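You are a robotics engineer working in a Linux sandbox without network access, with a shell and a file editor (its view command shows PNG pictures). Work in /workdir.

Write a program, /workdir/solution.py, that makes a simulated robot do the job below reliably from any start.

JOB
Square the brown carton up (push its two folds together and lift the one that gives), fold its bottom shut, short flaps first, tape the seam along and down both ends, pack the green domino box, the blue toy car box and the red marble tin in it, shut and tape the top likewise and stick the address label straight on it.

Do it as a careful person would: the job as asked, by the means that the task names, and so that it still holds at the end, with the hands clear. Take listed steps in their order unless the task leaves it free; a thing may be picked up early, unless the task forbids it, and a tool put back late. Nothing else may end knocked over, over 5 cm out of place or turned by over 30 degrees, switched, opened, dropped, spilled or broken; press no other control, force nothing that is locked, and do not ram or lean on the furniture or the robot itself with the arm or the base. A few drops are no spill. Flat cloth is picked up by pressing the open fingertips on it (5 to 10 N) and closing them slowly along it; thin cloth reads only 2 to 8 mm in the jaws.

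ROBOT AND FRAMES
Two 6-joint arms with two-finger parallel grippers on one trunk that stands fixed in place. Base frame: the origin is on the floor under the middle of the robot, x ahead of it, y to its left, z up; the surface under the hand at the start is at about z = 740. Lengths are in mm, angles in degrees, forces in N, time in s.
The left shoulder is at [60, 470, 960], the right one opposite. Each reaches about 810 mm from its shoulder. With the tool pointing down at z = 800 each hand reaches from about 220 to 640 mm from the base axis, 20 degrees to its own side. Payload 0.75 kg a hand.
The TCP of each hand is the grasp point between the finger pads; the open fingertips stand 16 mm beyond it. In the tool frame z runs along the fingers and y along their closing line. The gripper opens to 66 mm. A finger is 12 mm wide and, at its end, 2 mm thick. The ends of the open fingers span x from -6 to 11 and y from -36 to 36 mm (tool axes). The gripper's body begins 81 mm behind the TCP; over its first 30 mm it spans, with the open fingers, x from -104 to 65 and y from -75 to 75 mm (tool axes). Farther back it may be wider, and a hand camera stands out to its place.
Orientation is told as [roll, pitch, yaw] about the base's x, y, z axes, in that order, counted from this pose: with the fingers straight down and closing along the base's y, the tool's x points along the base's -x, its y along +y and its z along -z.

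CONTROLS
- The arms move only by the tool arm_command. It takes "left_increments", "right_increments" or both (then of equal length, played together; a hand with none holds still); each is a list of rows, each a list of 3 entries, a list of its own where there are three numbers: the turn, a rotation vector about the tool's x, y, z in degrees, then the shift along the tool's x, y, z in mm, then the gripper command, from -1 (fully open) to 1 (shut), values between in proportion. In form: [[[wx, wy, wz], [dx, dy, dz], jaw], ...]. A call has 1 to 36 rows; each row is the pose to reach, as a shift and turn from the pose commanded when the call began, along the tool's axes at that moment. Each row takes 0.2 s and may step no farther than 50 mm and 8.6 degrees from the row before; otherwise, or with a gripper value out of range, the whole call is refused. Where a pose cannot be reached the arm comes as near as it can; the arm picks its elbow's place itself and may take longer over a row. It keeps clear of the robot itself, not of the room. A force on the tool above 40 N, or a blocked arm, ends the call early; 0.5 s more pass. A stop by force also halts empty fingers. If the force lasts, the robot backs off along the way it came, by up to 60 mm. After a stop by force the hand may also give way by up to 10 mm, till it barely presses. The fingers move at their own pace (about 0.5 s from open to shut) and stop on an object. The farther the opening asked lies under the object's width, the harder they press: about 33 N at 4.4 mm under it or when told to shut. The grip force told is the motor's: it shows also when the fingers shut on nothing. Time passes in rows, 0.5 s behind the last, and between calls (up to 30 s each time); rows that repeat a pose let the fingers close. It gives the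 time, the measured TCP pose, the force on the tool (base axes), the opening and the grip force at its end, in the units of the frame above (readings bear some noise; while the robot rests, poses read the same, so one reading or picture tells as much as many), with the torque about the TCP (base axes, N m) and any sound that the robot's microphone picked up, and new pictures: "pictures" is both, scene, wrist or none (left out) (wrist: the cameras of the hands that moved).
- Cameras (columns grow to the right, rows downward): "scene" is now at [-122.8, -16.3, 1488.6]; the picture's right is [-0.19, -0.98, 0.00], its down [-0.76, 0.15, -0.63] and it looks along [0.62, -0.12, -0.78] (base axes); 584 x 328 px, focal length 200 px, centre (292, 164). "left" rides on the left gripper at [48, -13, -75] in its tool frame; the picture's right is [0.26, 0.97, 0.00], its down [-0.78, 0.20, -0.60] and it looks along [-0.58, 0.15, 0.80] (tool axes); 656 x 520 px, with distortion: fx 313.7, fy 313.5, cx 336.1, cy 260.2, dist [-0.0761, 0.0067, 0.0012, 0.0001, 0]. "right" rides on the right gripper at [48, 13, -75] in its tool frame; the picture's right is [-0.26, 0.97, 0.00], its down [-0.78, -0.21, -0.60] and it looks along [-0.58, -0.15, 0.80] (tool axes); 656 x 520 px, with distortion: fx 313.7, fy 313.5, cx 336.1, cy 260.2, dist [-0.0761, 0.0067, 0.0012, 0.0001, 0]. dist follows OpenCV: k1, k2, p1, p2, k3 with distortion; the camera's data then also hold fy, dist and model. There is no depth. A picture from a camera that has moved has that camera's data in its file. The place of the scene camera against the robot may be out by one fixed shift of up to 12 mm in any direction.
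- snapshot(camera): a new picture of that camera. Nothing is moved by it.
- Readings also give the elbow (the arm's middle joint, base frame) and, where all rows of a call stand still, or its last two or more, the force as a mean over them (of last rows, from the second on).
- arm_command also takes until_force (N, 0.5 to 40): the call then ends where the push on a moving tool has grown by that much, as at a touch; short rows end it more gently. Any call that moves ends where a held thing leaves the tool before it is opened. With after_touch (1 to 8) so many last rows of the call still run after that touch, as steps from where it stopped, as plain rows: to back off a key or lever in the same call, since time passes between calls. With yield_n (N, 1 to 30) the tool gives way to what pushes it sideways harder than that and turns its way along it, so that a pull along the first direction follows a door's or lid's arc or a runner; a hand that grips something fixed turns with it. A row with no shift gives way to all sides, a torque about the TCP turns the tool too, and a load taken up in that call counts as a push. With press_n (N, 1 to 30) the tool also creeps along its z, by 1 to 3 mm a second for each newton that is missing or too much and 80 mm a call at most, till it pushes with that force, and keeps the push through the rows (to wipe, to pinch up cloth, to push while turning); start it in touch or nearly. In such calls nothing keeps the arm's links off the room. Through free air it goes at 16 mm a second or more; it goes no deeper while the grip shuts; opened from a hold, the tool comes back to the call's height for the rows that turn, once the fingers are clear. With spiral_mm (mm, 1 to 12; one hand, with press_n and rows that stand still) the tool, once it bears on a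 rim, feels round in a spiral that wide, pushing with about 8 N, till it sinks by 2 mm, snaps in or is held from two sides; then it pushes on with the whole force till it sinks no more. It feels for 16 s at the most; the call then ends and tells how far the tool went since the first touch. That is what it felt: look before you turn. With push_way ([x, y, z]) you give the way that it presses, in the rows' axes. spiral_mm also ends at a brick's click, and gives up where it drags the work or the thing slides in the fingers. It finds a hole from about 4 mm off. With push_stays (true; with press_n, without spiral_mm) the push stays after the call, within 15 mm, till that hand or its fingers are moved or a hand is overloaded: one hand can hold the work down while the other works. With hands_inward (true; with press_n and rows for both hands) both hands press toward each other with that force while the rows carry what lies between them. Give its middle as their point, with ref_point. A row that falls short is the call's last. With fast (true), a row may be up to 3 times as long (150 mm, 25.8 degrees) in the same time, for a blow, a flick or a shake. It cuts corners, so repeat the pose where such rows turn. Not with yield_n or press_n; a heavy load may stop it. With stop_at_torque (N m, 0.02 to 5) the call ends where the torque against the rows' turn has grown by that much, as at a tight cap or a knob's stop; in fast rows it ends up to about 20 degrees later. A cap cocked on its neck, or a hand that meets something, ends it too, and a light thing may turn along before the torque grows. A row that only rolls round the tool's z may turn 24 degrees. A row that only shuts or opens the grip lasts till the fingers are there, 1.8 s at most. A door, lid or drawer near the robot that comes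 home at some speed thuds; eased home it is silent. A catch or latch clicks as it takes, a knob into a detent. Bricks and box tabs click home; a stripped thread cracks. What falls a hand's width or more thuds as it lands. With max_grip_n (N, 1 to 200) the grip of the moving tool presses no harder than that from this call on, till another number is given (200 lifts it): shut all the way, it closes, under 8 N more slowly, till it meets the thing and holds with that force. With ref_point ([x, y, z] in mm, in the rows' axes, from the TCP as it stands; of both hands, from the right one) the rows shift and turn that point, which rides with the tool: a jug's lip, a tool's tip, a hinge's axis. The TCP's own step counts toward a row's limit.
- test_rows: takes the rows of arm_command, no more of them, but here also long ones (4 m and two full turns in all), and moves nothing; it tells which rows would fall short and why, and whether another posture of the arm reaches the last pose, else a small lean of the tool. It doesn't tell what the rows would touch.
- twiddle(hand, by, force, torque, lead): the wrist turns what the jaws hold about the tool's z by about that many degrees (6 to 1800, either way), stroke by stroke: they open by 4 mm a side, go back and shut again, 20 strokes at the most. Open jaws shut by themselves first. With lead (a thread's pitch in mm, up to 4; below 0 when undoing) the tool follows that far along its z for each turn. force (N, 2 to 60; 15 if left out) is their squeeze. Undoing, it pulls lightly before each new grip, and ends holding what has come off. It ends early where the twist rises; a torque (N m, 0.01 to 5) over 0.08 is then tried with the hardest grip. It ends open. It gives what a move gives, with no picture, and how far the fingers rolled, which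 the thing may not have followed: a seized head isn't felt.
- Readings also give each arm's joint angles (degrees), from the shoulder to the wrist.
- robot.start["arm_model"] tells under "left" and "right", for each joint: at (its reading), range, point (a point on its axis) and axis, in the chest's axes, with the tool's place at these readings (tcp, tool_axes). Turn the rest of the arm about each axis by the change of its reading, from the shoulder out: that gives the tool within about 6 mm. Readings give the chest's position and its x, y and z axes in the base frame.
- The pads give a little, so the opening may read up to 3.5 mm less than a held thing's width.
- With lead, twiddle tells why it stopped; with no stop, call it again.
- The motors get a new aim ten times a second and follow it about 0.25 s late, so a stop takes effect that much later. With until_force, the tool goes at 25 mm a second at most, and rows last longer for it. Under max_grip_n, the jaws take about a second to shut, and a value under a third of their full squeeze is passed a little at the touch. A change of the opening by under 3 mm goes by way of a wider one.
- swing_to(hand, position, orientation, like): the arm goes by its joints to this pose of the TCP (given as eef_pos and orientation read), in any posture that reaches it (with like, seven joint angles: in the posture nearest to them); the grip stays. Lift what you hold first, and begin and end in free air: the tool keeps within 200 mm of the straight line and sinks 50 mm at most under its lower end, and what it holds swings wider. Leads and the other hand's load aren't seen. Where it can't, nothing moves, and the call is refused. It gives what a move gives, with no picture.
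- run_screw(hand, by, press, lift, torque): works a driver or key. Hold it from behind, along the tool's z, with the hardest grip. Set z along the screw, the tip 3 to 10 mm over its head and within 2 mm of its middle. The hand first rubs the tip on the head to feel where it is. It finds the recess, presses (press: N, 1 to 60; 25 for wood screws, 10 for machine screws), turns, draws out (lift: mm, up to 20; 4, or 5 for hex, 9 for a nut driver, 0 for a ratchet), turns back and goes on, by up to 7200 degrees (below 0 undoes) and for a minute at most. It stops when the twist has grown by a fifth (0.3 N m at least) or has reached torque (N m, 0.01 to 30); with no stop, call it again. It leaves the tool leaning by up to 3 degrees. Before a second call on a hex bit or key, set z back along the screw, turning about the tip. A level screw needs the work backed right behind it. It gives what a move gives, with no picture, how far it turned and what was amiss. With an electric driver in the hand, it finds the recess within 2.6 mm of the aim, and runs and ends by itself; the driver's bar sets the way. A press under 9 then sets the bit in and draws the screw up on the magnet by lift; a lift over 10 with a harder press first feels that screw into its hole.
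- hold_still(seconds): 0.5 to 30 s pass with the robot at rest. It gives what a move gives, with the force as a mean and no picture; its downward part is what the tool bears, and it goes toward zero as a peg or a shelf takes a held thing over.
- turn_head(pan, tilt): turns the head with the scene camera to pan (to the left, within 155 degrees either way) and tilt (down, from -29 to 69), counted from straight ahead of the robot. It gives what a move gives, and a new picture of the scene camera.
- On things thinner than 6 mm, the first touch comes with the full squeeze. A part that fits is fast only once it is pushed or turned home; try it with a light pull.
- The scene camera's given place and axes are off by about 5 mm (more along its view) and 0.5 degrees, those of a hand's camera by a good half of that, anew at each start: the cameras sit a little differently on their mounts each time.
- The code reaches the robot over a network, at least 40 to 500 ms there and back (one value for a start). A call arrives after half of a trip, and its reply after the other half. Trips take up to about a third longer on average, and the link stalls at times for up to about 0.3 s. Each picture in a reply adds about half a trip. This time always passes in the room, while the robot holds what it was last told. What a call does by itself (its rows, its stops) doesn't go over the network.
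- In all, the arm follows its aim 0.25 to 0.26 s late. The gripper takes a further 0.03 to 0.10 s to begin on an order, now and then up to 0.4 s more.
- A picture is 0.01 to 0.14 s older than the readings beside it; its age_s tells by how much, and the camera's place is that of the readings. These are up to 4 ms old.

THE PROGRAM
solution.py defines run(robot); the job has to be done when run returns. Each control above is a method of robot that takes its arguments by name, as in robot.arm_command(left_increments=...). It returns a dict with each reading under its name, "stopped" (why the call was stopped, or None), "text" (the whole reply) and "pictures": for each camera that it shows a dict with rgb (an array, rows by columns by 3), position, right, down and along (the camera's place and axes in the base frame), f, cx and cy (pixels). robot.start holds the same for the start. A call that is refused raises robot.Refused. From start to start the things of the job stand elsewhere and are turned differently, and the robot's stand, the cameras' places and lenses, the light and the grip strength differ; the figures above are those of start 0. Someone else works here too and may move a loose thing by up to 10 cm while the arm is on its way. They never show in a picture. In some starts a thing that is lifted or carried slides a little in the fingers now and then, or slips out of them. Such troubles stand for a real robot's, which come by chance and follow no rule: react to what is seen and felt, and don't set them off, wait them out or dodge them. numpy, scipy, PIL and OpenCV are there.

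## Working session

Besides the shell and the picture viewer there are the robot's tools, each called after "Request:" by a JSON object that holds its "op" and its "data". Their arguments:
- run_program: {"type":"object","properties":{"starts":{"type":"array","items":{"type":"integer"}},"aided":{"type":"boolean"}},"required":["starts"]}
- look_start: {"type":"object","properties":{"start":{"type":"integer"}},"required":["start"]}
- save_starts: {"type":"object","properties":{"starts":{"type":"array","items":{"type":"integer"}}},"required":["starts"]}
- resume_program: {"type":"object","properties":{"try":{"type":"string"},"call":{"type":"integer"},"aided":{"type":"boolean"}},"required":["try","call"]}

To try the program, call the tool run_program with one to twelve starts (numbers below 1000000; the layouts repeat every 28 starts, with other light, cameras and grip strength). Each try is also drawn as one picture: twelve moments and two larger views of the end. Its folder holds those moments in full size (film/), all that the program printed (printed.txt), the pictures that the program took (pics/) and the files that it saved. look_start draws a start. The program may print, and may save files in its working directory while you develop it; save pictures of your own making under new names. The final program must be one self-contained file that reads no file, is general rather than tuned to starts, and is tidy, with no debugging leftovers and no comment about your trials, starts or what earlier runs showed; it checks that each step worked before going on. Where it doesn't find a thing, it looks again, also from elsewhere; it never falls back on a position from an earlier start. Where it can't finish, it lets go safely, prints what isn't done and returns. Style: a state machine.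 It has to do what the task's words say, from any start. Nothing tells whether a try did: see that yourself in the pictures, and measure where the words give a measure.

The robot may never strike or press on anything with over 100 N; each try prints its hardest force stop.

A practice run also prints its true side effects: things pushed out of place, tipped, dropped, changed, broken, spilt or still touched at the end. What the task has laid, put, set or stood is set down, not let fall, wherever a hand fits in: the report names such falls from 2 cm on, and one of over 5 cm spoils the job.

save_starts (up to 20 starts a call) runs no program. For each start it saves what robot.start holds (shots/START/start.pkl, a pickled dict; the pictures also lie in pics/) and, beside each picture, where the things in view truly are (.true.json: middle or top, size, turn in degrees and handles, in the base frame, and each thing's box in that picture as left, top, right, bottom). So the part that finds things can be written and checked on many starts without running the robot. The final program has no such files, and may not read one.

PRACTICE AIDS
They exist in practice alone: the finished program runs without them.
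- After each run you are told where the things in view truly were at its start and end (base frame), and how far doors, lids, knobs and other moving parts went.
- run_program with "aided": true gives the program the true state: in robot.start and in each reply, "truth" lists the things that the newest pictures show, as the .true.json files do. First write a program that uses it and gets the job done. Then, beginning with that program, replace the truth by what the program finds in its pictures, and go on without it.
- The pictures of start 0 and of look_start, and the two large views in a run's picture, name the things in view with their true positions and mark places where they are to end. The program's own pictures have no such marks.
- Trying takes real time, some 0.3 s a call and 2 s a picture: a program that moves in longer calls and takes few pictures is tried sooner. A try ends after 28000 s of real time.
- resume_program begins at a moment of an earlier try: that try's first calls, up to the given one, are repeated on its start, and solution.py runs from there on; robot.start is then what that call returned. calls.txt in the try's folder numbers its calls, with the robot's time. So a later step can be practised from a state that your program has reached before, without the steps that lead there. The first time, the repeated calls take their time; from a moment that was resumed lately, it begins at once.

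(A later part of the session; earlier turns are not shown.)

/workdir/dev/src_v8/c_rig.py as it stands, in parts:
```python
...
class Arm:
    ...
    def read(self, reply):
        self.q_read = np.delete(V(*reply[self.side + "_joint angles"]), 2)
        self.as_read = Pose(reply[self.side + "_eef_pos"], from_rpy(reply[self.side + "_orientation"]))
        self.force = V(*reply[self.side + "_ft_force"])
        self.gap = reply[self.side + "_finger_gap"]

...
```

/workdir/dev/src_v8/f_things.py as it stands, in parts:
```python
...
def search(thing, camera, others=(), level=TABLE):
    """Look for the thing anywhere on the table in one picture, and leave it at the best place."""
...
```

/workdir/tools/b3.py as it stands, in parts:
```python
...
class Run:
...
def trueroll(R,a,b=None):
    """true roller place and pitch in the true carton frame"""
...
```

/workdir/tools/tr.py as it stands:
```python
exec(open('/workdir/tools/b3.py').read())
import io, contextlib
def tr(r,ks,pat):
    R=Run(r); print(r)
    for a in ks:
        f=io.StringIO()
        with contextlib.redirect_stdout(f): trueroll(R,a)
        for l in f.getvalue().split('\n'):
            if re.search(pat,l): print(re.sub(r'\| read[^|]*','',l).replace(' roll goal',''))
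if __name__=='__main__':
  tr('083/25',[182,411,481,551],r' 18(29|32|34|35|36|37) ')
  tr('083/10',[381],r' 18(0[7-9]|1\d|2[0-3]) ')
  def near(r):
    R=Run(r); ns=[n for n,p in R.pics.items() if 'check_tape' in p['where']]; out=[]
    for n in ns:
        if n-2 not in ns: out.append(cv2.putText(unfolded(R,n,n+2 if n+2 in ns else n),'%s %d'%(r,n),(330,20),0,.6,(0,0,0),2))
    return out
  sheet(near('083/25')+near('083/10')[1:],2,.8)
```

```bash
cd /workdir && cat dev/hx.py && sed -n '/def pick_up/,/def put_back/p' src/g_bench.py && sed -n '/def put_back/,$p' src/g_bench.py
```

```text
# ---- dev harness
import pickle, base64, zlib, sys, traceback, io, types, time as _time
np.set_printoptions(precision=1, suppress=True, linewidth=200)
KNOWN = ('clock', 'left_', 'right_', 'chest', 'head pan', 'left joints', 'right joints', 'truth', 'stops so far')
DEV = dict(calls=0, clock=0.0, state='', job=None); TRACE = []; HIST = {}; SEEN = {}; PICS = {}; FITS = []
STATES = [n for n in '''calibrate survey inspect make_room loosen square stand_up fold_bottom_ends fold_sides hold_shut fetch_gun tape check_tape
 turn_over pack check_packed fold_top shift stick_label check_label recover'''.split() if hasattr(Job, n)]
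class _P(pickle.Pickler):
    def persistent_id(self, o):
        if isinstance(o, (type, types.FunctionType)) and globals().get(o.__name__) is o and o.__module__ == Job.__module__: return o.__name__
class _U(pickle.Unpickler):
    def persistent_load(self, n): return globals()[n]
def dumps(o): f = io.BytesIO(); _P(f).dump(o); return f.getvalue()
def loads(b): return _U(io.BytesIO(b)).load()
def caller():
    f = sys._getframe(2); out = []
    while f:
        if f.f_code.co_name in STATES: return '%s:%d %s' % (f.f_code.co_name, f.f_lineno, '>'.join(out[::-1][:2]))
        out.append(f.f_code.co_name); f = f.f_back
    return ''
def log(*a): print('#%d t%.0f' % (DEV['calls'], DEV['clock']), *a)
_call = Rig.call
def call(self, name, **k):
    r = _call(self, name, **k); DEV['calls'] += 1; DEV['clock'] = r.get('clock', DEV['clock']); where = caller()
    SEEN.update({t['name']: t for t in r.get('truth', [])})
    extra = [l for l in r.get('text', '').split('\n') if l and l != 'taken' and not l.startswith(KNOWN)]
    if extra and not all(e.startswith('heard: rip') for e in extra): log('   !', where, ' | '.join(extra)[:170])
    TRACE.append(dict(n=DEV['calls'], t=DEV['clock'], name=name, where=where, truth=r.get('truth'), extra=extra,
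                      arms={a.side: dict(q=a.q, goal=a.q_goal, play=a.play, trim=a.trim, push=a.push, force=a.force, gap=a.gap, jaw=a.jaw, held=a.held and a.held.name) for a in self.arms},
                      things={t.name: (t.pose.p, t.pose.R, t.angles.copy()) for t in self.things if t.pose}))
    return r
Rig.call = call
_send = Rig.send
def send(self, rows, options):
    stop = _send(self, rows, options)
    for a in rows: TRACE[-1]['arms'][a.side].update(play=[r.play for r in rows[a] if r.play.any()][-1:], goal=rows[a][-1].q, push=rows[a][-1].push, jaw=rows[a][-1].jaw)
    return stop
Rig.send = send
_picture = Rig.picture
def picture(self, arm=None):
    c = _picture(self, arm); c.n = DEV['calls']
    PICS[c.n] = dict(name=arm.side if arm else 'scene', p=c.pose.p, R=c.pose.R, hands=c.hands, table=c.table_colour, where=caller()); return c
Rig.picture = picture
_fit = fit
def fit(thing, cameras, spread, others=(), coarsest=16):
    before = dumps(thing); P, A = thing.pose, thing.angles; m = _fit(thing, cameras, spread, others, coarsest); by = sys._getframe(1).f_code.co_name.replace('<genexpr>', 'has_moved').replace('confirm_best', 'confirm')
    if by != 'search' and coarsest:
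        FITS.append(dict(n=DEV['calls'], by=by, thing=before, after=dumps(thing), pics=[getattr(c, 'n', 0) for c in cameras], spread=spread, others=others, coarsest=coarsest, match=tuple(m)))
        D = P.inv() @ thing.pose
        log('  ', by, thing.name, 'q%.2f s%.2f' % m, 'd', D.p.round().astype(int), turn_of(D.R).round().astype(int), *([thing.angles.round().astype(int)] if len(A) else []), *error(thing))
    return m
def error(thing):
    name = {'tape gun': 'red tape gun', 'label': 'address label', 'domino box': 'green domino box', 'toy car box': 'blue toy car box', 'marble tin': 'red marble tin'}.get(thing.name)
    t = {t['name']: t for t in TRACE[-1]['truth'] or []}.get(name)
    return ['err', (thing.pose.local(t['centre']) - V(0, 0, {'tape gun': 29, 'label': 75}.get(thing.name, thing.points[:, 2].max() / 2))).round().astype(int)] if t else []
_share = Camera.share
def share(self, colour, points):
    r = _share(self, colour, points)
    if sys._getframe(1).f_code.co_name in ('check_packed',): SHARES.append('%s %.3f/%.1f' % (colour, *r))
    return r
Camera.share = share; SHARES = []
_warmth = Camera.warmth
def warmth(self, points):
    r = _warmth(self, points)
    if len(points) > 10: SHARES[-1] = '%.1f' % (SHARES[-1] - r)
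    else: SHARES.append(r)
    return r
Camera.warmth = warmth
def goods_truth():
    c = SEEN.get('brown carton inside'); out = []
    if c and DEV['job'].crease == UPRIGHT:
        F = Pose((*c['top'][:2], 740), Rz(wrap(c['yaw'] + 35, 180) - 35))
        for n, t in SEEN.items():
            if ('box' in n or 'tin' in n or n == 'address label') and norm(F.local(t['centre'])[:2]) < 130:
                out.append('%s %s %d/%d' % (n.split()[1][:3], F.local(t['centre']).round().astype(int), wrap(t['yaw'] - F.yaw, 90) * ('tin' not in n), t['tilt']))
    return ' '.join(out)
def carton_truth():
    T = {n.replace('brown carton', 'c').strip(): t for n, t in SEEN.items() if n.startswith('brown carton')}
    if 'c' not in T: return ''
    return '%s yaw %s tilt %s ' % (np.round(T['c']['centre']).astype(int), T['c'].get('yaw'), T['c'].get('tilt')) + ' '.join(
        '%s=%.0f' % (''.join(w[0] for w in n.split()[1:] if w != 'flap'), t['now']) for n, t in sorted(T.items()) if 'now' in t and abs(t['now']) >= .5)
class Stop(BaseException): pass
def wrap_state(name):
    inner = getattr(Job, name)
    def state(self):
        key = DEV['calls']
        HIST[key] = dumps(dict(job={k: v for k, v in self.__dict__.items() if k not in ('robot', 'trouble')}, base=BASE, state=name, calls=key, clock=DEV['clock'], seen=SEEN))
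        c = self.carton
        if name != 'inspect': log('==', name, *([c.pose.p[:2].round().astype(int), round(c.pose.yaw), c.angles.round().astype(int)] if c.pose else []), '| truth', carton_truth())
        DEV.setdefault('visits', Counter())[name] += 1
        if name in STOP or '%s%d' % (name, DEV['visits'][name]) in STOP:
            if DEV['state']: raise Stop()
        DEV['state'] = name
        if name == 'recover':
            DEV['recovers'] = DEV.get('recovers', 0) + 1
            if DEV['recovers'] > RECOVERS: raise Stop()
        SHARES.clear(); result = inner(self)
        if name.startswith('check'): log('  ->', result, *SHARES, goods_truth())
        return result
    setattr(Job, name, state)
RECOVERS = 3; STOP = (); RESUME = []
for _n in STATES: wrap_state(_n)
def run(robot):
    for side in SIDE: robot.start.setdefault('pictures', {}).setdefault(side, dict(position=[0, 0, 0], along=[0, 0, 1], right=[1, 0, 0]))
    job = DEV['job'] = Job(robot); state = 'calibrate'
    off = lambda S: max(np.abs(a.q_read - b.q_read).max() for a, b in zip(job.arms, S['job']['arms']))
    for S in sorted((loads(zlib.decompress(base64.b64decode(blob))) for blob in RESUME), key=off):
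        if robot.start.get('clock', 0) > 5:
            print('resumed, off by', *[a.q_read - b.q_read for a, b in zip(job.arms, S['job']['arms'])])
            job.__dict__.update(S['job']); BASE.update(S['base']); SEEN.update(S['seen']); DEV.update(calls=S['calls'], clock=S['clock']); state = S['state'].replace('lift_fold', 'square')
            globals().get('patch', lambda j: None)(job); break
    else:
        if robot.start.get('clock', 0) > 5: print('no state to resume'); return
    try: job.work(state)
    except Stop: pass
    except Exception: print(traceback.format_exc()[-1200:])
    log('end')
    pickle.dump(dict(hist=HIST, trace=TRACE, pics=PICS, fits=FITS, base={k: (v.p, v.R) for k, v in BASE.items()}), open('dev.pk', 'wb')); print(' ' * 2500)
    def pick_up(self, arm, thing, grasps, opening, weight, skews=()):
        """Take a thing by the best of some grasps, which are tool poses in its frame.

        Where room is short the hand may come askew to a narrow handle, which the closing fingers then turn.
        A thing that allows of no skews is drawn out first.
        """
        def tool(grasp, skew):
            return thing.pose @ grasp.turned(skew * UP, grasp.p)

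        options = [(grasp, skew) for skew in (0, *skews) for grasp in grasps]
        for attempt in range(6):
            self.locate(thing, arm)
            grasp, skew = self.roomiest(options, lambda option: [{arm: tool(*option)}], thing, enough=12)
            neighbours = Solids(self.surroundings(thing, table=False))
            if not skews and self.room([{arm: tool(grasp, 0)}], neighbours) < 8 - 2 * attempt:
                self.draw_out(arm, thing, grasps)
                continue
            q = self.posture_for(arm, [tool(grasp, skew)])
            self.travel(arm, raised(arm.side, q, 70))
            self.glide(arm, [raised(arm.side, q, thing.points[:, 2].max() + 16 - grasp.at(0, 0, 16)[2])], step=15)
            self.settle(arm, within=1.5)
            if not self.has_moved(thing, self.picture(arm), 6):
                self.glide(arm, [q], step=6, jaws={arm: [jaw_for(opening)]})
                self.settle(arm, within=2)
                if arm.blocked:
                    options.append(options.pop(options.index((grasp, skew))))
                else:
                    self.grip({arm: SHUT})
                    if abs(arm.gap - thing.width) < 5:
                        break
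                    self.grip({arm: jaw_for(opening)})
            self.rise(arm, 70)
        else:
            raise Trouble("the %s could not be picked up" % thing.name)
        off = tool(grasp, skew).local(arm.pose.p) * V(1, 0, 1)
        arm.held, arm.hold, self.taken_at = thing, grasp.shifted(*off).inv(), arm.q
        self.rise(arm, 20, step=5, push={arm: weight * UP})
        solids = Solids(self.surroundings(table=False))
        ways = [[raised(arm.side, arm.q_goal, rise, aside) for rise in (4, 20, 35, 50)]
                for aside in sorted(product((0, -14, 14, -28, 28), repeat=2), key=norm)]
        self.glide(arm, max(ways, key=lambda way: min(12, *(clearance(arm, q, solids) for q in way))))

    def free_slides(self, thing):
        """Shifts over the table, the shortest first, that bring a thing too close neither to another nor to an edge."""
        points = thing.pose.at(lattice(*np.linspace(thing.points.min(0), thing.points.max(0), 6).T))
        off_table = [lattice((0, self.edge), (-900, 900), (0, 900)), lattice((0, 900), (TABLE_LEFT, 900), (0, 900))]
        parts = [Solids([part]) for part in self.surroundings(thing, table=False) + off_table]
        margins = [min(part.distance(points).min() - 1, 10) for part in parts]
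        for shift in sorted(lattice(range(-120, 121, 15), range(-180, 181, 15), (0,)), key=norm):
            swept = np.linspace(points, points + shift, 5).reshape(-1, 3)
            if all(part.distance(swept).min() > margin for part, margin in zip(parts, margins)):
                yield shift

    def draw_out(self, arm, thing, grasps):
        """Slide a thing, with the fingertips pressed on its top, to where the hand has room for one of these grasps."""
        options = ((shift, thing.pose @ grasp) for shift in self.free_slides(thing) for grasp in grasps)
        shift, _ = self.roomiest(options, lambda option: [{arm: option[1] + option[0]}], thing, enough=22)
        top = Pose(thing.pose.at(0, 0, thing.points[:, 2].max()))
        touches = [hand(top, (0, 0, 0), slant(lean, cosd(way), sind(way)), (cosd(yaw), sind(yaw), 0))
                   for lean in (10, 25) for way in range(0, 360, 90) for yaw in range(0, 360, 45)]
        touch = self.roomiest(touches, lambda touch: [{arm: touch + by} for by in (60 * UP, 0, shift)], thing)
        self.travel(arm, touch + 60 * UP, touch, touch + shift, jaw=SHUT)
        self.move({arm: touch + 14 * UP}, step=12)
        self.settle(arm, within=1.5)
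        self.move({arm: touch}, step=5)
        self.bear_down(arm, 8)
        self.move({arm: arm.goal + shift * (1 + 5 / max(norm(shift), 5))}, step=6, hold=2)
        self.move({arm: arm.goal + 60 * UP}, step=10, push={arm: NO_PUSH})
        thing.pose += shift

    def rise(self, arm, by, step=15, **options):
        self.glide(arm, [raised(arm.side, arm.q_goal, by)], step=step, **options)

    def check_hold(self, arm, *viewers):
        """See whether the thing has slid or turned in the fingers, and allow for that."""
        thing = arm.held
        if arm.has_lost:
            raise Trouble("the %s has slipped out of the hand" % thing.name)
        if self.confirm(thing, [self.picture(viewer) for viewer in viewers], V(0, 10, 0, 10, 0, 6)):
            arm.hold = arm.pose.inv() @ thing.pose

    def let_go(self, arm):
        thing, arm.held = arm.held, None
        thing.pose = place(*thing.pose.p[:2], thing.pose.yaw)
        self.grip({arm: jaw_for(thing.width + 12)})

    def put_back(self, arm):
    def put_back(self, arm):
        """Set what the hand holds down where it was taken from."""
        self.travel(arm, raised(arm.side, self.taken_at, 70))
        self.rise(arm, -56)
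        self.settle(arm)
        self.rise(arm, -15, step=3, push={arm: NO_PUSH})
        self.let_go(arm)
        self.rise(arm, 80)

    def back_off(self):
        """Stop pushing, put down what is held, and get the hands clear."""
        for arm in self.arms:
            if arm.has_lost:
                arm.held.pose, arm.held = None, None
            if clearance(arm, arm.q, self.obstacles(arm)) < 25:
                if not arm.held and arm.gap < 30:
                    self.grip({arm: jaw_for(min(arm.gap + 20, 36))})
                away = arm.goal.shifted(0, 0, -25)
                self.move({arm: [within_reach(arm.side, away + z * UP) for z in (5, 60)]}, step=10, push={arm: NO_PUSH})
        for arm in self.arms:
            if arm.held:
                self.put_back(arm)
        self.park()
```

```bash
cd /workdir && cat > /tmp/t2.py <<'EOF'
s=open('/workdir/tools/tr.py').read(); exec(s[:s.index("if __name__")])
import io,contextlib,sys
r=sys.argv[1]; R=Run(r)
ks=[int(m) for m in re.findall(r'#(\d+) t\d+ == tape',open('/workdir/runs/%s/printed.txt'%r.replace('/','_start')).read())]
sel=[int(a) for a in sys.argv[2:]]
for i,a in enumerate(ks):
    if sel and i not in sel: continue
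    f=io.StringIO()
    with contextlib.redirect_stdout(f): trueroll(R,a)
    print(r,a); print('\n'.join(l.replace(' roll goal','') for l in f.getvalue().split('\n')[6:] if 'hold' not in l and 'put_' not in l and 'move' not in l and 'pres' not in l))
EOF
python3 /tmp/t2.py 089/100 2 3 4 5 | cut -c1-150; grep -n -e '->' runs/089_start100/printed.txt | cut -c1-170
```

```text
089/100 492
499 1913 135 0 -37 130 | read 128 -1 -44 | true 133 -6 -56 125 ax 4 -1 | F 8 3 -6 g23.1 rip, snap, rip
500 1914 128 0 0 130 | read 122 0 -4 | true 133 -2 -23 122 ax 3 -1 | F 4 1 -8 g24.2 snap, rip
501 1922 125 0 13 130 | read 121 3 16 | true 131 -1 -1 122 ax 3 -2 | F 5 3 -7 g24.2
502 1922 125 0 20 130 | read 115 2 23 | true 107 7 20 131 ax -0 -2 | F -1 1 -8 g21.4
503 1923 117 0 15 118 | read 111 1 15 | true 104 5 12 120 ax -0 -2 | F 7 7 -4 g22.0
504 1924 111 0 13 110 | read 101 0 14 | true 93 5 12 113 ax -2 -1 | F 6 7 2 g22.0 snap, rip
505 1929 80 0 12 100 | read 72 0 12 | true 60 0 11 105 ax -2 0 | F 5 5 3 g22.2 rip
506 1930 28 0 12 95 | read 20 -1 13 | true 9 -1 11 99 ax -2 -0 | F 3 5 4 g22.2 rip, rip
511 1932 -60 0 12 78 | read -62 1 14 | true -65 -5 11 79 ax 1 1 | F 4 -5 8 g21.7 rip, rip, rip, rip
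512 1933 -145 5 12 66 | read -148 -4 -7 | true -152 -16 -9 67 ax 4 5 | F 4 -5 -4 g21.7 rip, rip
513 1936 -147 5 0 18 | read -150 4 -6 | true -150 -7 -8 21 ax 0 1 | F 7 -6 -3 g21.7
514 1937 sett goal -147 5 0 18 | read -149 5 0 | true -149 -6 -3 19 ax 1 1 | F -5 5 -5 g21.7
515 1938 -135 5 -3 18 | read -124 6 -9 | true -138 -12 -30 28 ax -5 -1 | F -11 7 -6 g23.7 rip
516 1939 -135 5 -18 24 | read -121 5 -24 | true -140 -14 -46 35 ax -7 0 | F -10 7 -7 g23.9
517 1940 -121 0 -33 29 | read -108 0 -38 | true -141 -26 -64 44 ax -14 1 | F -11 6 -6 g25.3 snap
518 1941 -121 0 -42 40 | read -110 0 -44 | true -148 -24 -63 55 ax -14 3 | F -11 7 -5 g25.3
519 1942 -121 0 -49 56 | read -116 4 -43 | true -162 -23 -52 72 ax -12 6 | F -10 7 -2 g25.0
520 1943 -159 5 -45 55 | read -161 4 -47 | true -175 11 -56 61 ax 7 -2 | F 6 -6 -4 g22.6

089/100 567
574 1913 135 0 -37 130 | read 128 -1 -45 | true 132 -6 -53 126 ax 4 -1 | F 12 7 -6 g23.2 rip, snap, rip
575 1914 128 0 0 130 | read 121 -1 -6 | true 132 -2 -23 122 ax 3 -1 | F 4 1 -10 g24.0 snap, rip
576 1922 125 0 14 130 | read 121 2 12 | true 132 0 -5 122 ax 2 -1 | F 3 2 -8 g24.0
577 1922 125 0 20 130 | read 115 2 22 | true 109 3 21 131 ax 0 -1 | F 0 1 -7 g22.0
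578 1923 117 0 15 118 | read 111 0 13 | true 106 3 11 119 ax -1 -1 | F 6 7 -4 g22.1
579 1924 111 0 12 110 | read 102 -1 13 | true 96 0 11 113 ax -0 -1 | F 4 6 0 g22.1 snap, rip
580 1929 80 0 11 100 | read 72 -1 11 | true 62 -3 11 104 ax -1 -0 | F 4 6 4 g22.1 rip
581 1930 28 0 11 95 | read 21 -1 12 | true 9 -2 12 99 ax -2 -0 | F 4 5 4 g22.1 rip, rip
586 1932 -60 0 11 78 | read -61 1 13 | true -65 -5 10 79 ax -0 1 | F 3 -4 6 g22.0 rip, rip, rip, rip
587 1933 -145 5 11 66 | read -149 -5 -7 | true -156 -14 -10 69 ax 4 4 | F 5 -6 -4 g22.0 rip, rip
588 1936 -147 5 0 18 | read -149 4 -4 | true -151 -3 -7 21 ax 2 -0 | F 7 -6 -3 g22.0
589 1938 -135 5 -3 18 | read -124 4 -12 | true -139 -4 -32 29 ax -1 -1 | F -11 7 -8 g23.9 rip
590 1939 -135 5 -18 24 | read -121 3 -26 | true -139 -5 -45 35 ax -2 -1 | F -11 7 -7 g24.0
591 1940 -121 0 -33 29 | read -113 -3 -42 | true -138 -10 -64 43 ax -7 -1 | F -10 5 -7 g24.7 snap, rip
592 1941 -121 0 -42 40 | read -112 1 -45 | true -143 -6 -64 53 ax -7 -1 | F -11 5 -5 g24.7 rip, snap
593 1942 -121 0 -49 56 | read -120 4 -45 | true -157 -3 -54 70 ax -6 0 | F -11 5 -2 g24.7
594 1943 -159 5 -45 55 | read -159 3 -47 | true -193 -7 -57 67 ax -1 1 | F 5 -6 -3 g24.6

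43:#252 t596   -> hold_shut 0.6 0.6 0.6 0.6 0.7 0.6 0.7 0.6 0.7 0.7 0.8 0.7 0.8 0.7 0.7 0.7 0.7 0.7 0.7 0.7 0.7 0.7 0.8 0.0 
57:#329 t783   -> turn_over 0.6 0.6 0.7 0.7 0.7 0.7 0.7 0.6 0.7 0.7 0.8 0.8 0.8 0.7 0.7 0.7 0.7 0.7 0.7 0.7 0.7 0.7 0.8 0.6 0.6 0.6 
69:#372 t896   -> inspect green 0.071/1.0 dom [-35 -44  25] 2/0
77:#400 t953   -> inspect blue 0.105/1.0 dom [-34 -48  25] 1/0 toy [-12  11  27] 0/0
85:#430 t1009   -> inspect red 0.007/1.0 dom [-34 -48  25] 1/0 toy [-9  9 27] 1/0 mar [-88  53  33] 0/0
108:#539 t1280   -> hold_shut 0.6 0.6 0.6 0.7 0.6 0.6 0.6 0.6 0.6 0.6 0.8 0.8 0.8 0.7 0.7 0.7 0.7 0.7 0.7 0.7 0.7 0.7 0.7 -0.0 dom [-32 -48  25] 2/0 toy [-6  9 27] 2/0 ma
124:#612 t1456   -> hold_shut 0.6 0.6 0.6 0.6 0.6 0.6 0.6 0.6 0.7 0.6 0.8 0.8 0.8 0.7 0.7 0.7 0.7 0.7 0.7 0.7 0.7 0.7 0.7 -0.0 dom [-32 -48  25] 2/0 toy [-6  9 27] 2/0 ma
139:#687 t1632   -> hold_shut 0.6 0.6 0.6 0.7 0.6 0.6 0.6 0.6 0.6 0.6 0.8 0.8 0.8 0.7 0.7 0.7 0.7 0.7 0.7 0.8 0.7 0.7 0.8 -0.0 dom [-32 -48  25] 2/0 toy [-6  9 27] 2/0 ma
154:#762 t1811   -> stick_label 0.6 0.6 0.6 0.6 0.6 0.6 0.6 0.6 0.6 0.6 0.9 0.9 0.8 0.7 0.7 0.7 0.7 0.7 0.7 0.7 0.7 0.7 0.8 0.6 0.6 0.5 dom [-32 -48  25] 2/0 toy [-6  9 2
160:#795 t1892   -> done dom [-32 -48  25] 2/0 toy [-6  9 27] 2/0 mar [-86  53  33] 0/0 lab [ -3 -30 105] 1/0Traceback (most recent call last):
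  File "/tmp/t2.py", line 9, in <module>
    with contextlib.redirect_stdout(f): trueroll(R,a)
                                        ~~~~~~~~^^^^^
  File "<string>", line 104, in trueroll
  File "<string>", line 68, in <lambda>
    return func(*args, **kwargs)
    result = trf(vector_fun.fun, vector_fun.jac, x0, f0, J0, lb, ub, ftol, xtol,
                 gtol, max_nfev, x_scale, loss_function, tr_solver,
                 tr_options.copy(), verbose, callback=callback_wrapped)
    return trf_no_bounds(
        fun, jac, x0, f0, J0, ftol, xtol, gtol, max_nfev, x_scale,
        loss_function, tr_solver, tr_options, verbose, callback=callback)
    U, s, V = svd(J_h, full_matrices=False)
              ~~~^^^^^^^^^^^^^^^^^^^^^^^^^^
    return f(*arrays, *other_args, **kwargs)
    a1 = _asarray_validated(a, check_finite=check_finite)
    a = toarray(a)
    raise ValueError(
        "array must not contain infs or NaNs")
ValueError: array must not contain infs or NaNs
```

```bash
cd /workdir && python3 tools/tv.py 089 100; cat tools/tv.py; grep -n "def trueroll" -A25 tools/b3.py
```

```text
exec(open('/workdir/tools/b3.py').read())
def alltapes(r):
    R=Run(r); ns=sorted(n for n,p in R.pics.items() if 'check_tape' in p['where']); out=[]
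    while ns:
        a=ns.pop(0); b=ns.pop(0) if ns and ns[0]-a<=4 else a
        out.append(cv2.putText(unfolded(R,a,b),'%s %d'%(r,a),(330,20),0,.6,(0,0,0),2))
    return out
run=sys.argv[1]; starts=sys.argv[2:] or sorted((d.split('start')[-1] for d in glob.glob('/workdir/runs/%s_start*'%run)),key=int)
sheet([i for s in starts for i in alltapes(run+'/'+s)],2,.75)
96:def trueroll(R,a,b=None):
97-    """true roller place and pitch in the true carton frame"""
98-    S=R.state(a); hold=S['job']['right'].hold; top=S['job']['crease']+1.75; b=b or min(k for k in list(R.hist)+[max(R.T)] if k>a); F=S['job']['carton'].pose
99-    for n in range(a+1,b+1):
100-        t=R.T[n]; A=t['arms']['right']; f=lambda v:' '.join('%.0f'%x for x in np.round(v)+0.); T={x['name']:x for x in t['truth'] or []}; tg=T.get('red tape gun')
101-        if A['held']!='tape gun' or not tg: continue
102-        c=T.get('brown carton inside'); B=Pose(*t['things']['carton'][:2])
103-        if c: F=Pose(V(*c['top'][:2],740),Rz(B.yaw+wrap(c['yaw']-B.yaw,180)))
104-        G=Pose(*t['things']['tape gun'][:2]); Rt=gun_axes(tg)(G.R); Gt=F.inv()@Pose(V(*tg['centre'])-Rt@V(0,0,29),Rt)
105-        hold=forward('right',A['q']).inv()@G; Gg=B.inv()@forward('right',A['goal'])@hold; Gr=B.inv()@G; pit=lambda G:np.degrees(np.arctan2(-G.R[2,0],G.R[0,0]))
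106-        print(n,t['where'][t['where'].index(':')+1:][:9],'goal',f(Gg.at(ROLLER)-V(0,0,top)),'%.0f'%pit(Gg),'| read',f(Gr.at(ROLLER)-V(0,0,top)),'| true',f(Gt.at(ROLLER)-V(0,0,top)),'%.0f'%pit(Gt),'ax %.0f %.0f'%(np.degrees(Gt.R[0,2]),np.degrees(Gt.R[2,2])),'| F',f(F.R.T@A['force']),'g%.1f'%A['gap'],*[e.replace('heard: ','') for e in t['extra']])
107-Packing.__new__.__defaults__=(0,0,0)
108-def unfolded(R,n1,n2,px=.5):
109-    """near wall, top and far wall side by side, from the two pictures of check_tape"""
110-    F=Pose(*R.T[n1]['things']['carton'][:2]); top=[R.state(k)['job']['crease'] for k in sorted(R.hist) if k<=n1][-1]+1.75
111-    s,y=np.meshgrid(np.arange(-END-80,END+80,px),np.arange(45,-45,-px)); P=np.stack([np.clip(s,-END,END),y,top-np.maximum(abs(s)-END,0)],-1); out=0
112-    for n,m in ((n1,s<0),(n2,s>=0)):
113-        c=R.cam(n); uv=c.project(F.at(P.reshape(-1,3))).reshape(*s.shape,2).astype(np.float32); out=out+cv2.remap(gam(c.rgb,.9),uv[...,0],uv[...,1],cv2.INTER_LINEAR)*m[...,None]
114-    out=out.astype(np.uint8)
115-    for v in [e*(END+d) for e in (-1,1) for d in (0,20,40,60)]: x=int((v+END+80)/px); cv2.line(out,(x,0),(x,14),(0,0,255),1)
116-    return out
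117-def tapes(r):
118-    R=Run(r); ns=[n for n,p in R.pics.items() if 'check_tape' in p['where']]
119-    return [cv2.putText(unfolded(R,a,b),'%s %d'%(r,a),(330,20),0,.6,(0,0,0),2) for a,b in zip(ns[::2],ns[1::2])]
```

View /workdir/view/a.png

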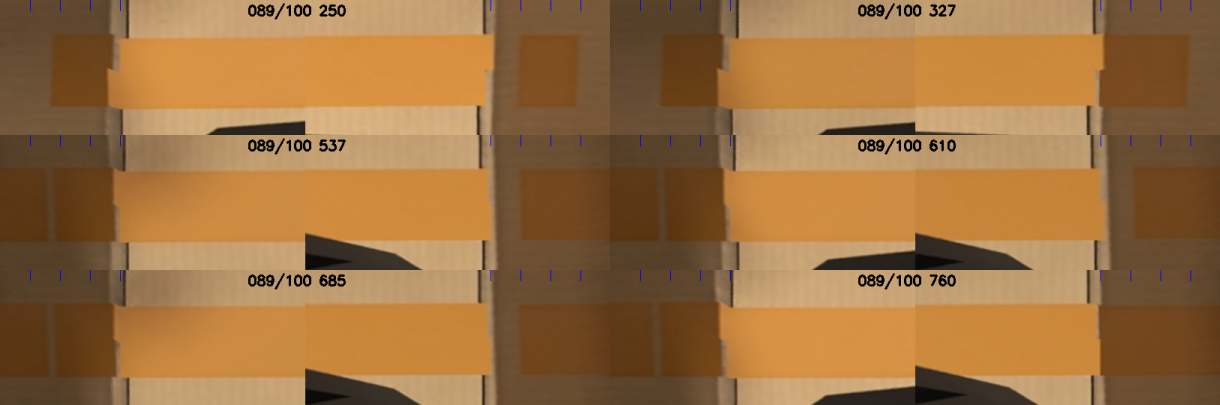

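```bash
cd /workdir && ls runs/089_start100 && grep -n -m5 -i "grip" runs/089_start100/calls.txt; head -c 600 runs/089_start100/calls.txt; cat > /tmp/t3.py <<'EOF'
s=open('/workdir/tools/tr.py').read(); exec(s[:s.index("if __name__")])
import io,contextlib,sys
for d in sorted(glob.glob('/workdir/runs/08[79]_start*')):
    r=d.split('/')[-1].replace('_start','/'); R=Run(r)
    ks=[int(m) for m in re.findall(r'#(\d+) t\d+ == tape',open(d+'/printed.txt').read())]
    for a in ks:
        f=io.StringIO()
        try:
            with contextlib.redirect_stdout(f): trueroll(R,a)
        except Exception: pass
        L=f.getvalue().split('\n'); out=[]
        g0=float(re.search(r' g(\d+\.\d)',L[1]).group(1))
        for l in L:
            m=re.match(r'\d+ (\d+) roll goal (\S+) (\S+) (\S+) (\S+) \| read (\S+) (\S+) (\S+) \| true (\S+) (\S+) (\S+) (\S+) ax.*\| F (\S+) \S+ \S+ g(\S+)(.*)',l)
            if m and int(m[1]) in (1913,1914,1922,1924):
                out.append('%s[g%s r%+d t%s,%s %+.1f%s]'%(m[1][2:],m[2],int(m[6])-int(m[2]),m[9],m[11],float(m[14])-g0,''.join(w[0] for w in m[15].replace(',','').split())))
        print(r,a,' '.join(out))
EOF
python3 /tmp/t3.py | cut -c1-230
```

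```text
calls.txt
dev.pk
film
film.png
pics
printed.txt
solution.py
1 2.3 s arm_command
2 3.2 s swing_to
3 6.2 s arm_command
4 7.1 s swing_to
5 7.2 s snapshot
6 10.9 s arm_command
7 11.0 s snapshot
8 14.5 s arm_command
9 14.6 s snapshot
10 18.7 s arm_command
11 18.8 s snapshot
12 23.9 s arm_command
13 24.0 s snapshot
14 27.8 s arm_command
15 28.0 s snapshot
16 34.5 s arm_command
17 34.6 s snapshot
18 38.8 s arm_command
19 39.0 s snapshot
20 45.3 s arm_command
21 45.4 s snapshot
22 49.9 s arm_command
23 50.0 s snapshot
24 55.5 s arm_command
25 59.0 s arm_command
26 59.2 s snapshot
27 62.6 s arm_command
28 62.8 s snapshot
29 66.8 s arm_command
30 67.0 s snapshot087/56 187 
087/56 424 
087/58 179 
087/58 391 
087/59 194 
087/59 403 
087/63 176 
087/63 388 
087/65 172 
087/65 384 
087/66 198 
087/66 410 
087/67 193 
087/67 405 
087/68 197 
087/68 404 
087/69 188 
087/69 411 
087/70 227 
087/70 437 
087/71 173 
087/71 399 
087/75 187 
087/75 408 
089/100 204 13[g135 r-6 t137,-52 +1.4r] 14[g129 r-6 t138,-20 +2.0] 22[g126 r-4 t137,-3 +2.0] 22[g126 r-9 t122,14 +1.1] 24[g111 r-8 t100,12 +0.2sr]
089/100 280 13[g135 r-4 t137,-49 +0.7r] 14[g131 r-5 t137,-18 +1.6r] 22[g128 r-6 t135,0 +1.6r] 22[g128 r-10 t123,13 +0.6] 24[g111 r-9 t99,12 +0.0r]
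089/100 492 13[g135 r-7 t133,-56 +1.3rsr] 14[g128 r-6 t133,-23 +2.4sr] 22[g125 r-4 t131,-1 +2.4] 22[g125 r-10 t107,20 -0.4] 24[g111 r-10 t93,12 +0.2sr]
089/100 567 13[g135 r-7 t132,-53 +1.1rsr] 14[g128 r-7 t132,-23 +1.9sr] 22[g125 r-4 t132,-5 +1.9] 22[g125 r-10 t109,21 -0.1] 24[g111 r-9 t96,11 +0.0sr]
089/100 640 13[g135 r-6 t132,-51 +1.4r] 14[g129 r-7 t131,-18 +1.9r] 22[g126 r-6 t130,2 +2.0] 22[g126 r-11 t109,19 +0.3] 24[g111 r-9 t94,12 +0.1sr]
089/100 714 13[g135 r-8 t131,-52 +1.2rsr] 14[g127 r-7 t133,-23 +2.1sr] 22[g124 r-4 t133,-11 +2.1r] 22[g124 r-7 t128,3 +2.1] 22[g124 r-11 t107,24 +0.1] 24[g111 r-8 t96,11 +0.1r]
089/112 184 13[g135 r+1 t135,-48 +0.3] 14[g136 r-1 t134,-12 +0.2r] 22[g133 r-11 t120,11 +0.3r] 22[g133 r-10 t121,16 +0.3] 24[g111 r-10 t97,11 +0.2r]
089/112 401 13[g135 r+1 t131,-49 +0.4r] 14[g136 r-4 t131,-17 +0.9r] 22[g133 r-9 t118,11 +0.2r] 24[g112 r-10 t93,11 +0.1r]
089/113 185 13[g135 r+2 t136,-40 +0.1r] 14[g137 r-2 t135,-8 +0.2r] 22[g134 r-12 t123,13 +0.2] 24[g111 r-8 t101,11 +0.0r]
089/113 422 13[g135 r+2 t135,-47 +0.4r] 14[g137 r-2 t136,-9 +0.3r] 22[g134 r-11 t123,12 +0.3] 24[g112 r-11 t99,11 +0.1r]
089/114 186 13[g135 r+1 t136,-41 +0.1r] 14[g136 r-2 t135,-6 +0.0r] 22[g133 r-12 t123,14 +0.0r] 24[g111 r-7 t102,11 -0.3]
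089/114 404 13[g135 r+2 t135,-43 +0.1r] 14[g137 r-1 t137,-6 +0.1r] 22[g134 r-10 t125,14 +0.1] 24[g111 r-7 t102,13 +0.0r]
089/115 200 13[g135 r-6 t134,-55 +0.7r] 14[g129 r-5 t134,-21 +0.9r] 22[g126 r-3 t133,-8 +1.1r] 22[g126 r-6 t130,3 +1.2] 24[g112 r-10 t97,11 -0.3r]
089/115 409 13[g135 r-5 t137,-55 +0.5rsr] 14[g130 r-7 t138,-23 +1.7sr] 22[g127 r-4 t138,-6 +1.7] 22[g127 r-10 t119,15 +0.1] 24[g112 r-11 t98,12 -0.2r]
089/115 479 13[g135 r-5 t137,-56 +0.5rsr] 14[g130 r-6 t137,-23 +1.9sr] 22[g127 r-2 t136,-8 +1.9] 22[g127 r-4 t135,1 +1.9] 22[g127 r-9 t116,24 +0.1] 24[g112 r-10 t101,11 +0.3r]
089/116 186 13[g135 r-3 t136,-50 +0.9r] 14[g132 r-3 t137,-17 +1.3r] 22[g129 r-4 t134,1 +1.3] 22[g129 r-11 t120,15 +0.5r] 24[g111 r-9 t99,12 +0.1]
089/116 401 13[g135 r-4 t128,-52 +1.1r] 14[g131 r-4 t128,-16 +1.7srsrr] 22[g128 r-4 t124,3 +1.7] 22[g128 r-12 t104,20 +0.2r] 24[g111 r-9 t89,13 +0.5r]
089/117 174 13[g135 r-5 t135,-53 +0.5r] 14[g130 r-6 t137,-21 +1.6r] 22[g127 r-3 t136,-9 +1.6r] 22[g127 r-5 t135,-1 +1.4] 22[g127 r-11 t117,21 +0.2] 24[g112 r-11 t98,11 +0.2r]
089/117 400 13[g135 r-3 t138,-56 +0.5rsr] 14[g132 r-4 t139,-21 +1.0sr] 22[g129 r-1 t138,-5 +1.1r] 22[g129 r-7 t130,7 +1.3] 22[g129 r-10 t120,20 +0.3] 24[g112 r-10 t99,12 -0.2r]
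089/118 187 13[g135 r-2 t134,-45 +0.0r] 14[g133 r-5 t135,-14 +1.0r] 22[g130 r-10 t126,6 +1.0] 22[g130 r-13 t122,13 +1.0] 24[g112 r-9 t99,11 +0.0r]
089/118 412 13[g135 r-3 t134,-48 +0.6r] 14[g132 r-6 t134,-17 +1.2r] 22[g129 r-9 t125,7 +1.3r] 22[g129 r-12 t120,15 +0.3] 24[g111 r-8 t99,12 -0.2]
089/119 181 13[g135 r-2 t136,-46 +0.6r] 14[g133 r-3 t136,-15 +0.9r] 22[g130 r-7 t130,5 +1.0] 22[g130 r-11 t123,12 +0.6] 24[g112 r-8 t100,11 -0.4r]
089/119 397 13[g135 r+0 t134,-49 +0.6r] 14[g135 r-4 t136,-15 +1.0r] 22[g132 r-7 t126,8 +0.6r] 22[g132 r-10 t121,17 +0.5] 24[g111 r-8 t97,12 +0.1r]
089/120 181 13[g135 r-3 t136,-49 +0.8r] 14[g132 r-4 t137,-15 +1.2r] 22[g129 r-5 t133,2 +1.2] 22[g129 r-11 t117,19 +0.1] 24[g111 r-8 t100,11 -0.2r]
089/120 394 13[g135 r-4 t135,-54 +0.6rsr] 14[g131 r-5 t135,-20 +1.5sr] 22[g128 r-4 t134,-7 +1.4r] 22[g128 r-12 t112,19 -0.4] 24[g111 r-9 t94,12 -0.3r]
089/121 186 13[g135 r-1 t135,-44 +0.5r] 14[g134 r-2 t136,-9 +0.5r] 22[g131 r-12 t118,14 +0.2] 24[g111 r-7 t100,11 +0.1r]
089/121 411 13[g135 r+2 t135,-46 +0.2r] 14[g137 r-2 t135,-8 +1.0r] 22[g134 r-10 t120,16 +0.2] 24[g111 r-6 t99,11 +0.1r]
089/122 178 13[g135 r+0 t136,-44 +0.1r] 14[g135 r-2 t136,-7 +0.2r] 22[g132 r-10 t126,11 +0.2] 22[g132 r-11 t125,17 +0.2] 24[g111 r-6 t104,12 +0.0r]
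089/122 392 13[g135 r+1 t136,-46 +0.1r] 14[g136 r-4 t136,-8 +0.6r] 22[g133 r-11 t124,13 +0.5r] 22[g133 r-11 t124,17 +0.5] 24[g112 r-8 t101,12 +0.1r]
```

```bash
cd /workdir && cp src/h_job.py /tmp/h_job_v8.py && python3 tools/fv.py 088 all 100; cat runs/088_start100/printed.txt | head; grep -n "ROLLER\b" src/f_things.py | head -3; grep -n "TAPE_TAIL\|ROLLER_RADIUS\|GUN_WEIGHT" src/f_things.py
```

```text
9:ROLLER, ROLLER_RADIUS = V(143, -49, 29), 11.5           # in the tape gun's frame
64:            drum(*ROLLER[:2], ROLLER_RADIUS, 5, 53)]
9:ROLLER, ROLLER_RADIUS = V(143, -49, 29), 11.5           # in the tape gun's frame
10:GUN_WEIGHT = 3.5
12:TAPE_TAIL = 45.0                                        # how far the roller goes down a wall
64:            drum(*ROLLER[:2], ROLLER_RADIUS, 5, 53)]
```

View /workdir/view/a.png

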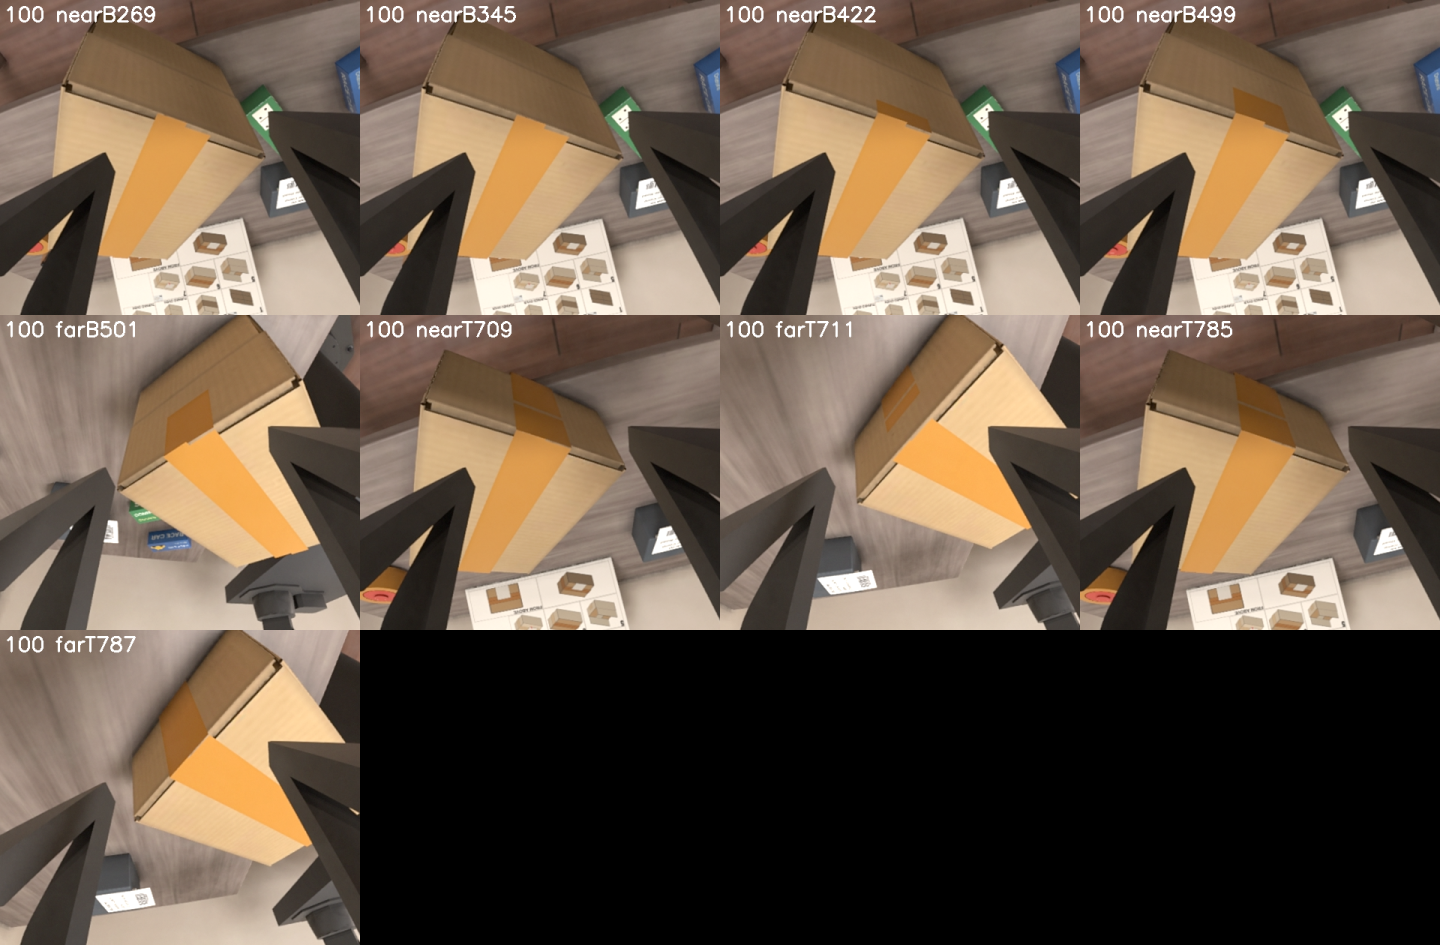

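```bash
cd /workdir && tools/mk stop=turn_over
```

```text
built 09:00:06
```

Request:
{"op": "run_program", "data": {"starts": [100], "aided": false}}

```text
start 100: the program ran to its end; ended at 949 s after 398 calls; force stops 0; side effects: none; picture: runs/090_start100/film.png
truly, at the start (base frame, mm): brown carton middle [505.0, -45.0, 742.0], turned -90.0 degrees; green domino box middle [483.0, 148.0, 758.0], turned -149.0 degrees; brown carton inside top [460.0, -45.0, 828.0], turned -90.0 degrees; blue toy car box middle [445.0, 292.0, 760.0], turned 25.0 degrees; red marble tin middle [356.0, -436.0, 766.0], turned 28.0 degrees; address label middle [623.0, 190.0, 815.0], turned -90.0 degrees; brown carton front bottom flap middle [411.0, -45.0, 742.0], turned to 0.0 degrees (shut 90.0, open 0.0); brown carton back bottom flap middle [411.0, -215.0, 752.0], turned to 0.0 degrees (shut 90.0, open 0.0); brown carton left bottom flap middle [415.0, -10.0, 749.0], turned to 0.0 degrees (shut 90.0, open 0.0); brown carton back wall middle [505.0, -215.0, 752.0], turned to 178.0 degrees (shut 90.0, open 0.0); brown carton left wall middle [505.0, -10.0, 749.0], turned to 2.0 degrees (shut 90.0, open 0.0); label feeder middle [656.0, 190.0, 777.0], turned -90.0 degrees; brown carton left top flap middle [595.0, -10.0, 749.0], turned to 0.0 degrees (shut 90.0, open 0.0); brown carton front top flap middle [599.0, -45.0, 742.0], turned to 0.0 degrees (shut 90.0, open 0.0); brown carton back top flap middle [599.0, -215.0, 752.0], turned to 0.0 degrees (shut 90.0, open 0.0)
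truly, at the end (base frame, mm): brown carton middle [343.0, -142.0, 876.0], turned -39.0 degrees; green domino box middle [483.0, 148.0, 758.0], turned -149.0 degrees; brown carton inside top [398.0, -75.0, 921.0], turned -39.0 degrees; blue toy car box middle [445.0, 292.0, 760.0], turned 25.0 degrees; red marble tin middle [356.0, -436.0, 766.0], turned 28.0 degrees; address label middle [623.0, 190.0, 815.0], turned -90.0 degrees; brown carton right bottom flap middle [461.0, -125.0, 921.0], turned to 92.6 degrees (shut 90.0, open 0.0); brown carton right wall middle [494.0, -152.0, 876.0], turned to 88.9 degrees (shut 90.0, open 0.0); brown carton front bottom flap middle [371.0, -109.0, 927.0], turned to 90.3 degrees (shut 90.0, open 0.0); brown carton back bottom flap middle [428.0, -43.0, 927.0], turned to 90.3 degrees (shut 90.0, open 0.0); brown carton left bottom flap middle [338.0, -27.0, 923.0], turned to 90.9 degrees (shut 90.0, open 0.0); brown carton right top flap middle [494.0, -152.0, 787.0], turned to 0.4 degrees (shut 90.0, open 0.0); brown carton back wall middle [455.0, -9.0, 876.0], turned to 91.1 degrees (shut 90.0, open 0.0); brown carton left wall middle [305.0, 1.0, 876.0], turned to 88.9 degrees (shut 90.0, open 0.0); brown carton front top flap middle [344.0, -141.0, 783.0], turned to 1.6 degrees (shut 90.0, open 0.0); brown carton back top flap middle [456.0, -9.0, 783.0], turned to -0.9 degrees (shut 90.0, open 0.0)
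truly, parts that move: brown carton front bottom flap turns from 90 (shut) to 0 (open) degrees: 0 at the start, 0 to 90.6 on the way, 90.3 at the end; brown carton back bottom flap turns from 90 (shut) to 0 (open) degrees: 0 at the start, 0 to 90.5 on the way, 90.3 at the end; brown carton left bottom flap turns from 90 (shut) to 0 (open) degrees: 0 at the start, 0 to 147.3 on the way, 90.9 at the end; brown carton back wall turns from 90 (shut) to 0 (open) degrees: 178 at the start, 45 to 178 on the way, 91.1 at the end; brown carton left wall turns from 90 (shut) to 0 (open) degrees: 2 at the start, 2 to 135 on the way, 88.9 at the end; brown carton left top flap turns from 90 (shut) to 0 (open) degrees: 0 at the start, 0 to 0.7 on the way, 0.4 at the end; brown carton front top flap turns from 90 (shut) to 0 (open) degrees: 0 at the start, -1.7 to 5.4 on the way, 1.6 at the end; brown carton back top flap turns from 90 (shut) to 0 (open) degrees: 0 at the start, -5.9 to 3.1 on the way, -0.9 at the end
```

```bash
cd /workdir && md5sum solution.py && diff -rq src dev/src_v8; grep -n -e '->' -e '==' -e '!' runs/090_start100/printed.txt | cut -c1-150 | tail -40
```

```text
b99f9ca0aeb202f84f822fb3a669c8da  solution.py
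1:#0 t0 == calibrate | truth 
2:#43 t104 == survey | truth 
4:#49 t128 == make_room [511 -43] -90 [2] | truth 
7:#60 t145 == make_room [510 -68] -90 [2] | truth 
10:#71 t162 == make_room [509 -79] -90 [2] | truth 
11:#71 t162 == loosen [509 -79] -90 [2] | truth 
14:#94 t201 == square [510 -80] -91 [9] | truth 
18:#130 t276 == stand_up [ 505 -178] -91 [83] | truth 
21:#145 t316 == fold_bottom_ends [413 -58] -90 [ 2  6  3 -2  4] | truth 
24:#159 t355 == fold_sides [410 -72] -38 [ 2 95 95  0  1] | truth 
27:#171 t395 == hold_shut [409 -70] -39 [ 1 95 95 49 49] | truth 
31:#185 t430 == fetch_gun [401 -77] -40 [ 1 95 95 90 90] | truth 
34:#199 t467 == tape [401 -77] -40 [ 1 95 95 90 90] | truth 
36:#214 t490    ! tape:1924 roll>move heard: snap, rip
37:#227 t524    ! tape:1941 roll>move heard: snap
40:#244 t568 == check_tape [407 -73] -39 [ 1 95 95 85 88] | truth 
41:#248 t582   -> hold_shut 0.6 0.6 0.7 0.7 0.7 0.6 0.7 0.6 0.7 0.6 0.8 0.8 0.8 0.7 0.7 0.7 0.7 0.7 0.7 0.7 0.7 0.7 0.7 0.0 
42:#248 t582 == hold_shut [407 -73] -39 [ 1 95 95 85 88] | truth 
46:#260 t611 == fetch_gun [402 -75] -40 [ 1 95 95 90 90] | truth 
49:#276 t651 == tape [402 -75] -40 [ 1 95 95 90 90] | truth 
51:#289 t671    ! tape:1924 roll>move heard: snap, rip
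52:#302 t705    ! tape:1941 roll>move heard: snap
55:#319 t749 == check_tape [407 -73] -39 [  1  95  95  84 101] | truth 
56:#323 t765   -> hold_shut 0.6 0.6 0.6 0.7 0.7 0.7 0.7 0.7 0.7 0.7 0.8 0.7 0.9 0.7 0.7 0.7 0.7 0.7 0.7 0.7 0.7 0.7 0.8 0.0 
57:#323 t765 == hold_shut [407 -73] -39 [  1  95  95  84 101] | truth 
61:#335 t793 == fetch_gun [402 -75] -40 [ 1 95 95 90 90] | truth 
64:#350 t833 == tape [402 -75] -40 [ 1 95 95 90 90] | truth 
66:#377 t889    ! tape:1941 roll>move heard: snap
69:#394 t933 == check_tape [406 -74] -39 [  1  95  95  85 137] | truth 
70:#398 t948   -> turn_over 0.6 0.6 0.6 0.6 0.7 0.6 0.7 0.6 0.7 0.7 0.8 0.7 0.8 0.7 0.7 0.7 0.7 0.7 0.7 0.7 0.8 0.7 0.8 0.7 0.7 0.6 
71:#398 t948 == turn_over [406 -74] -39 [ 1 95 95 90 90] | truth 
```

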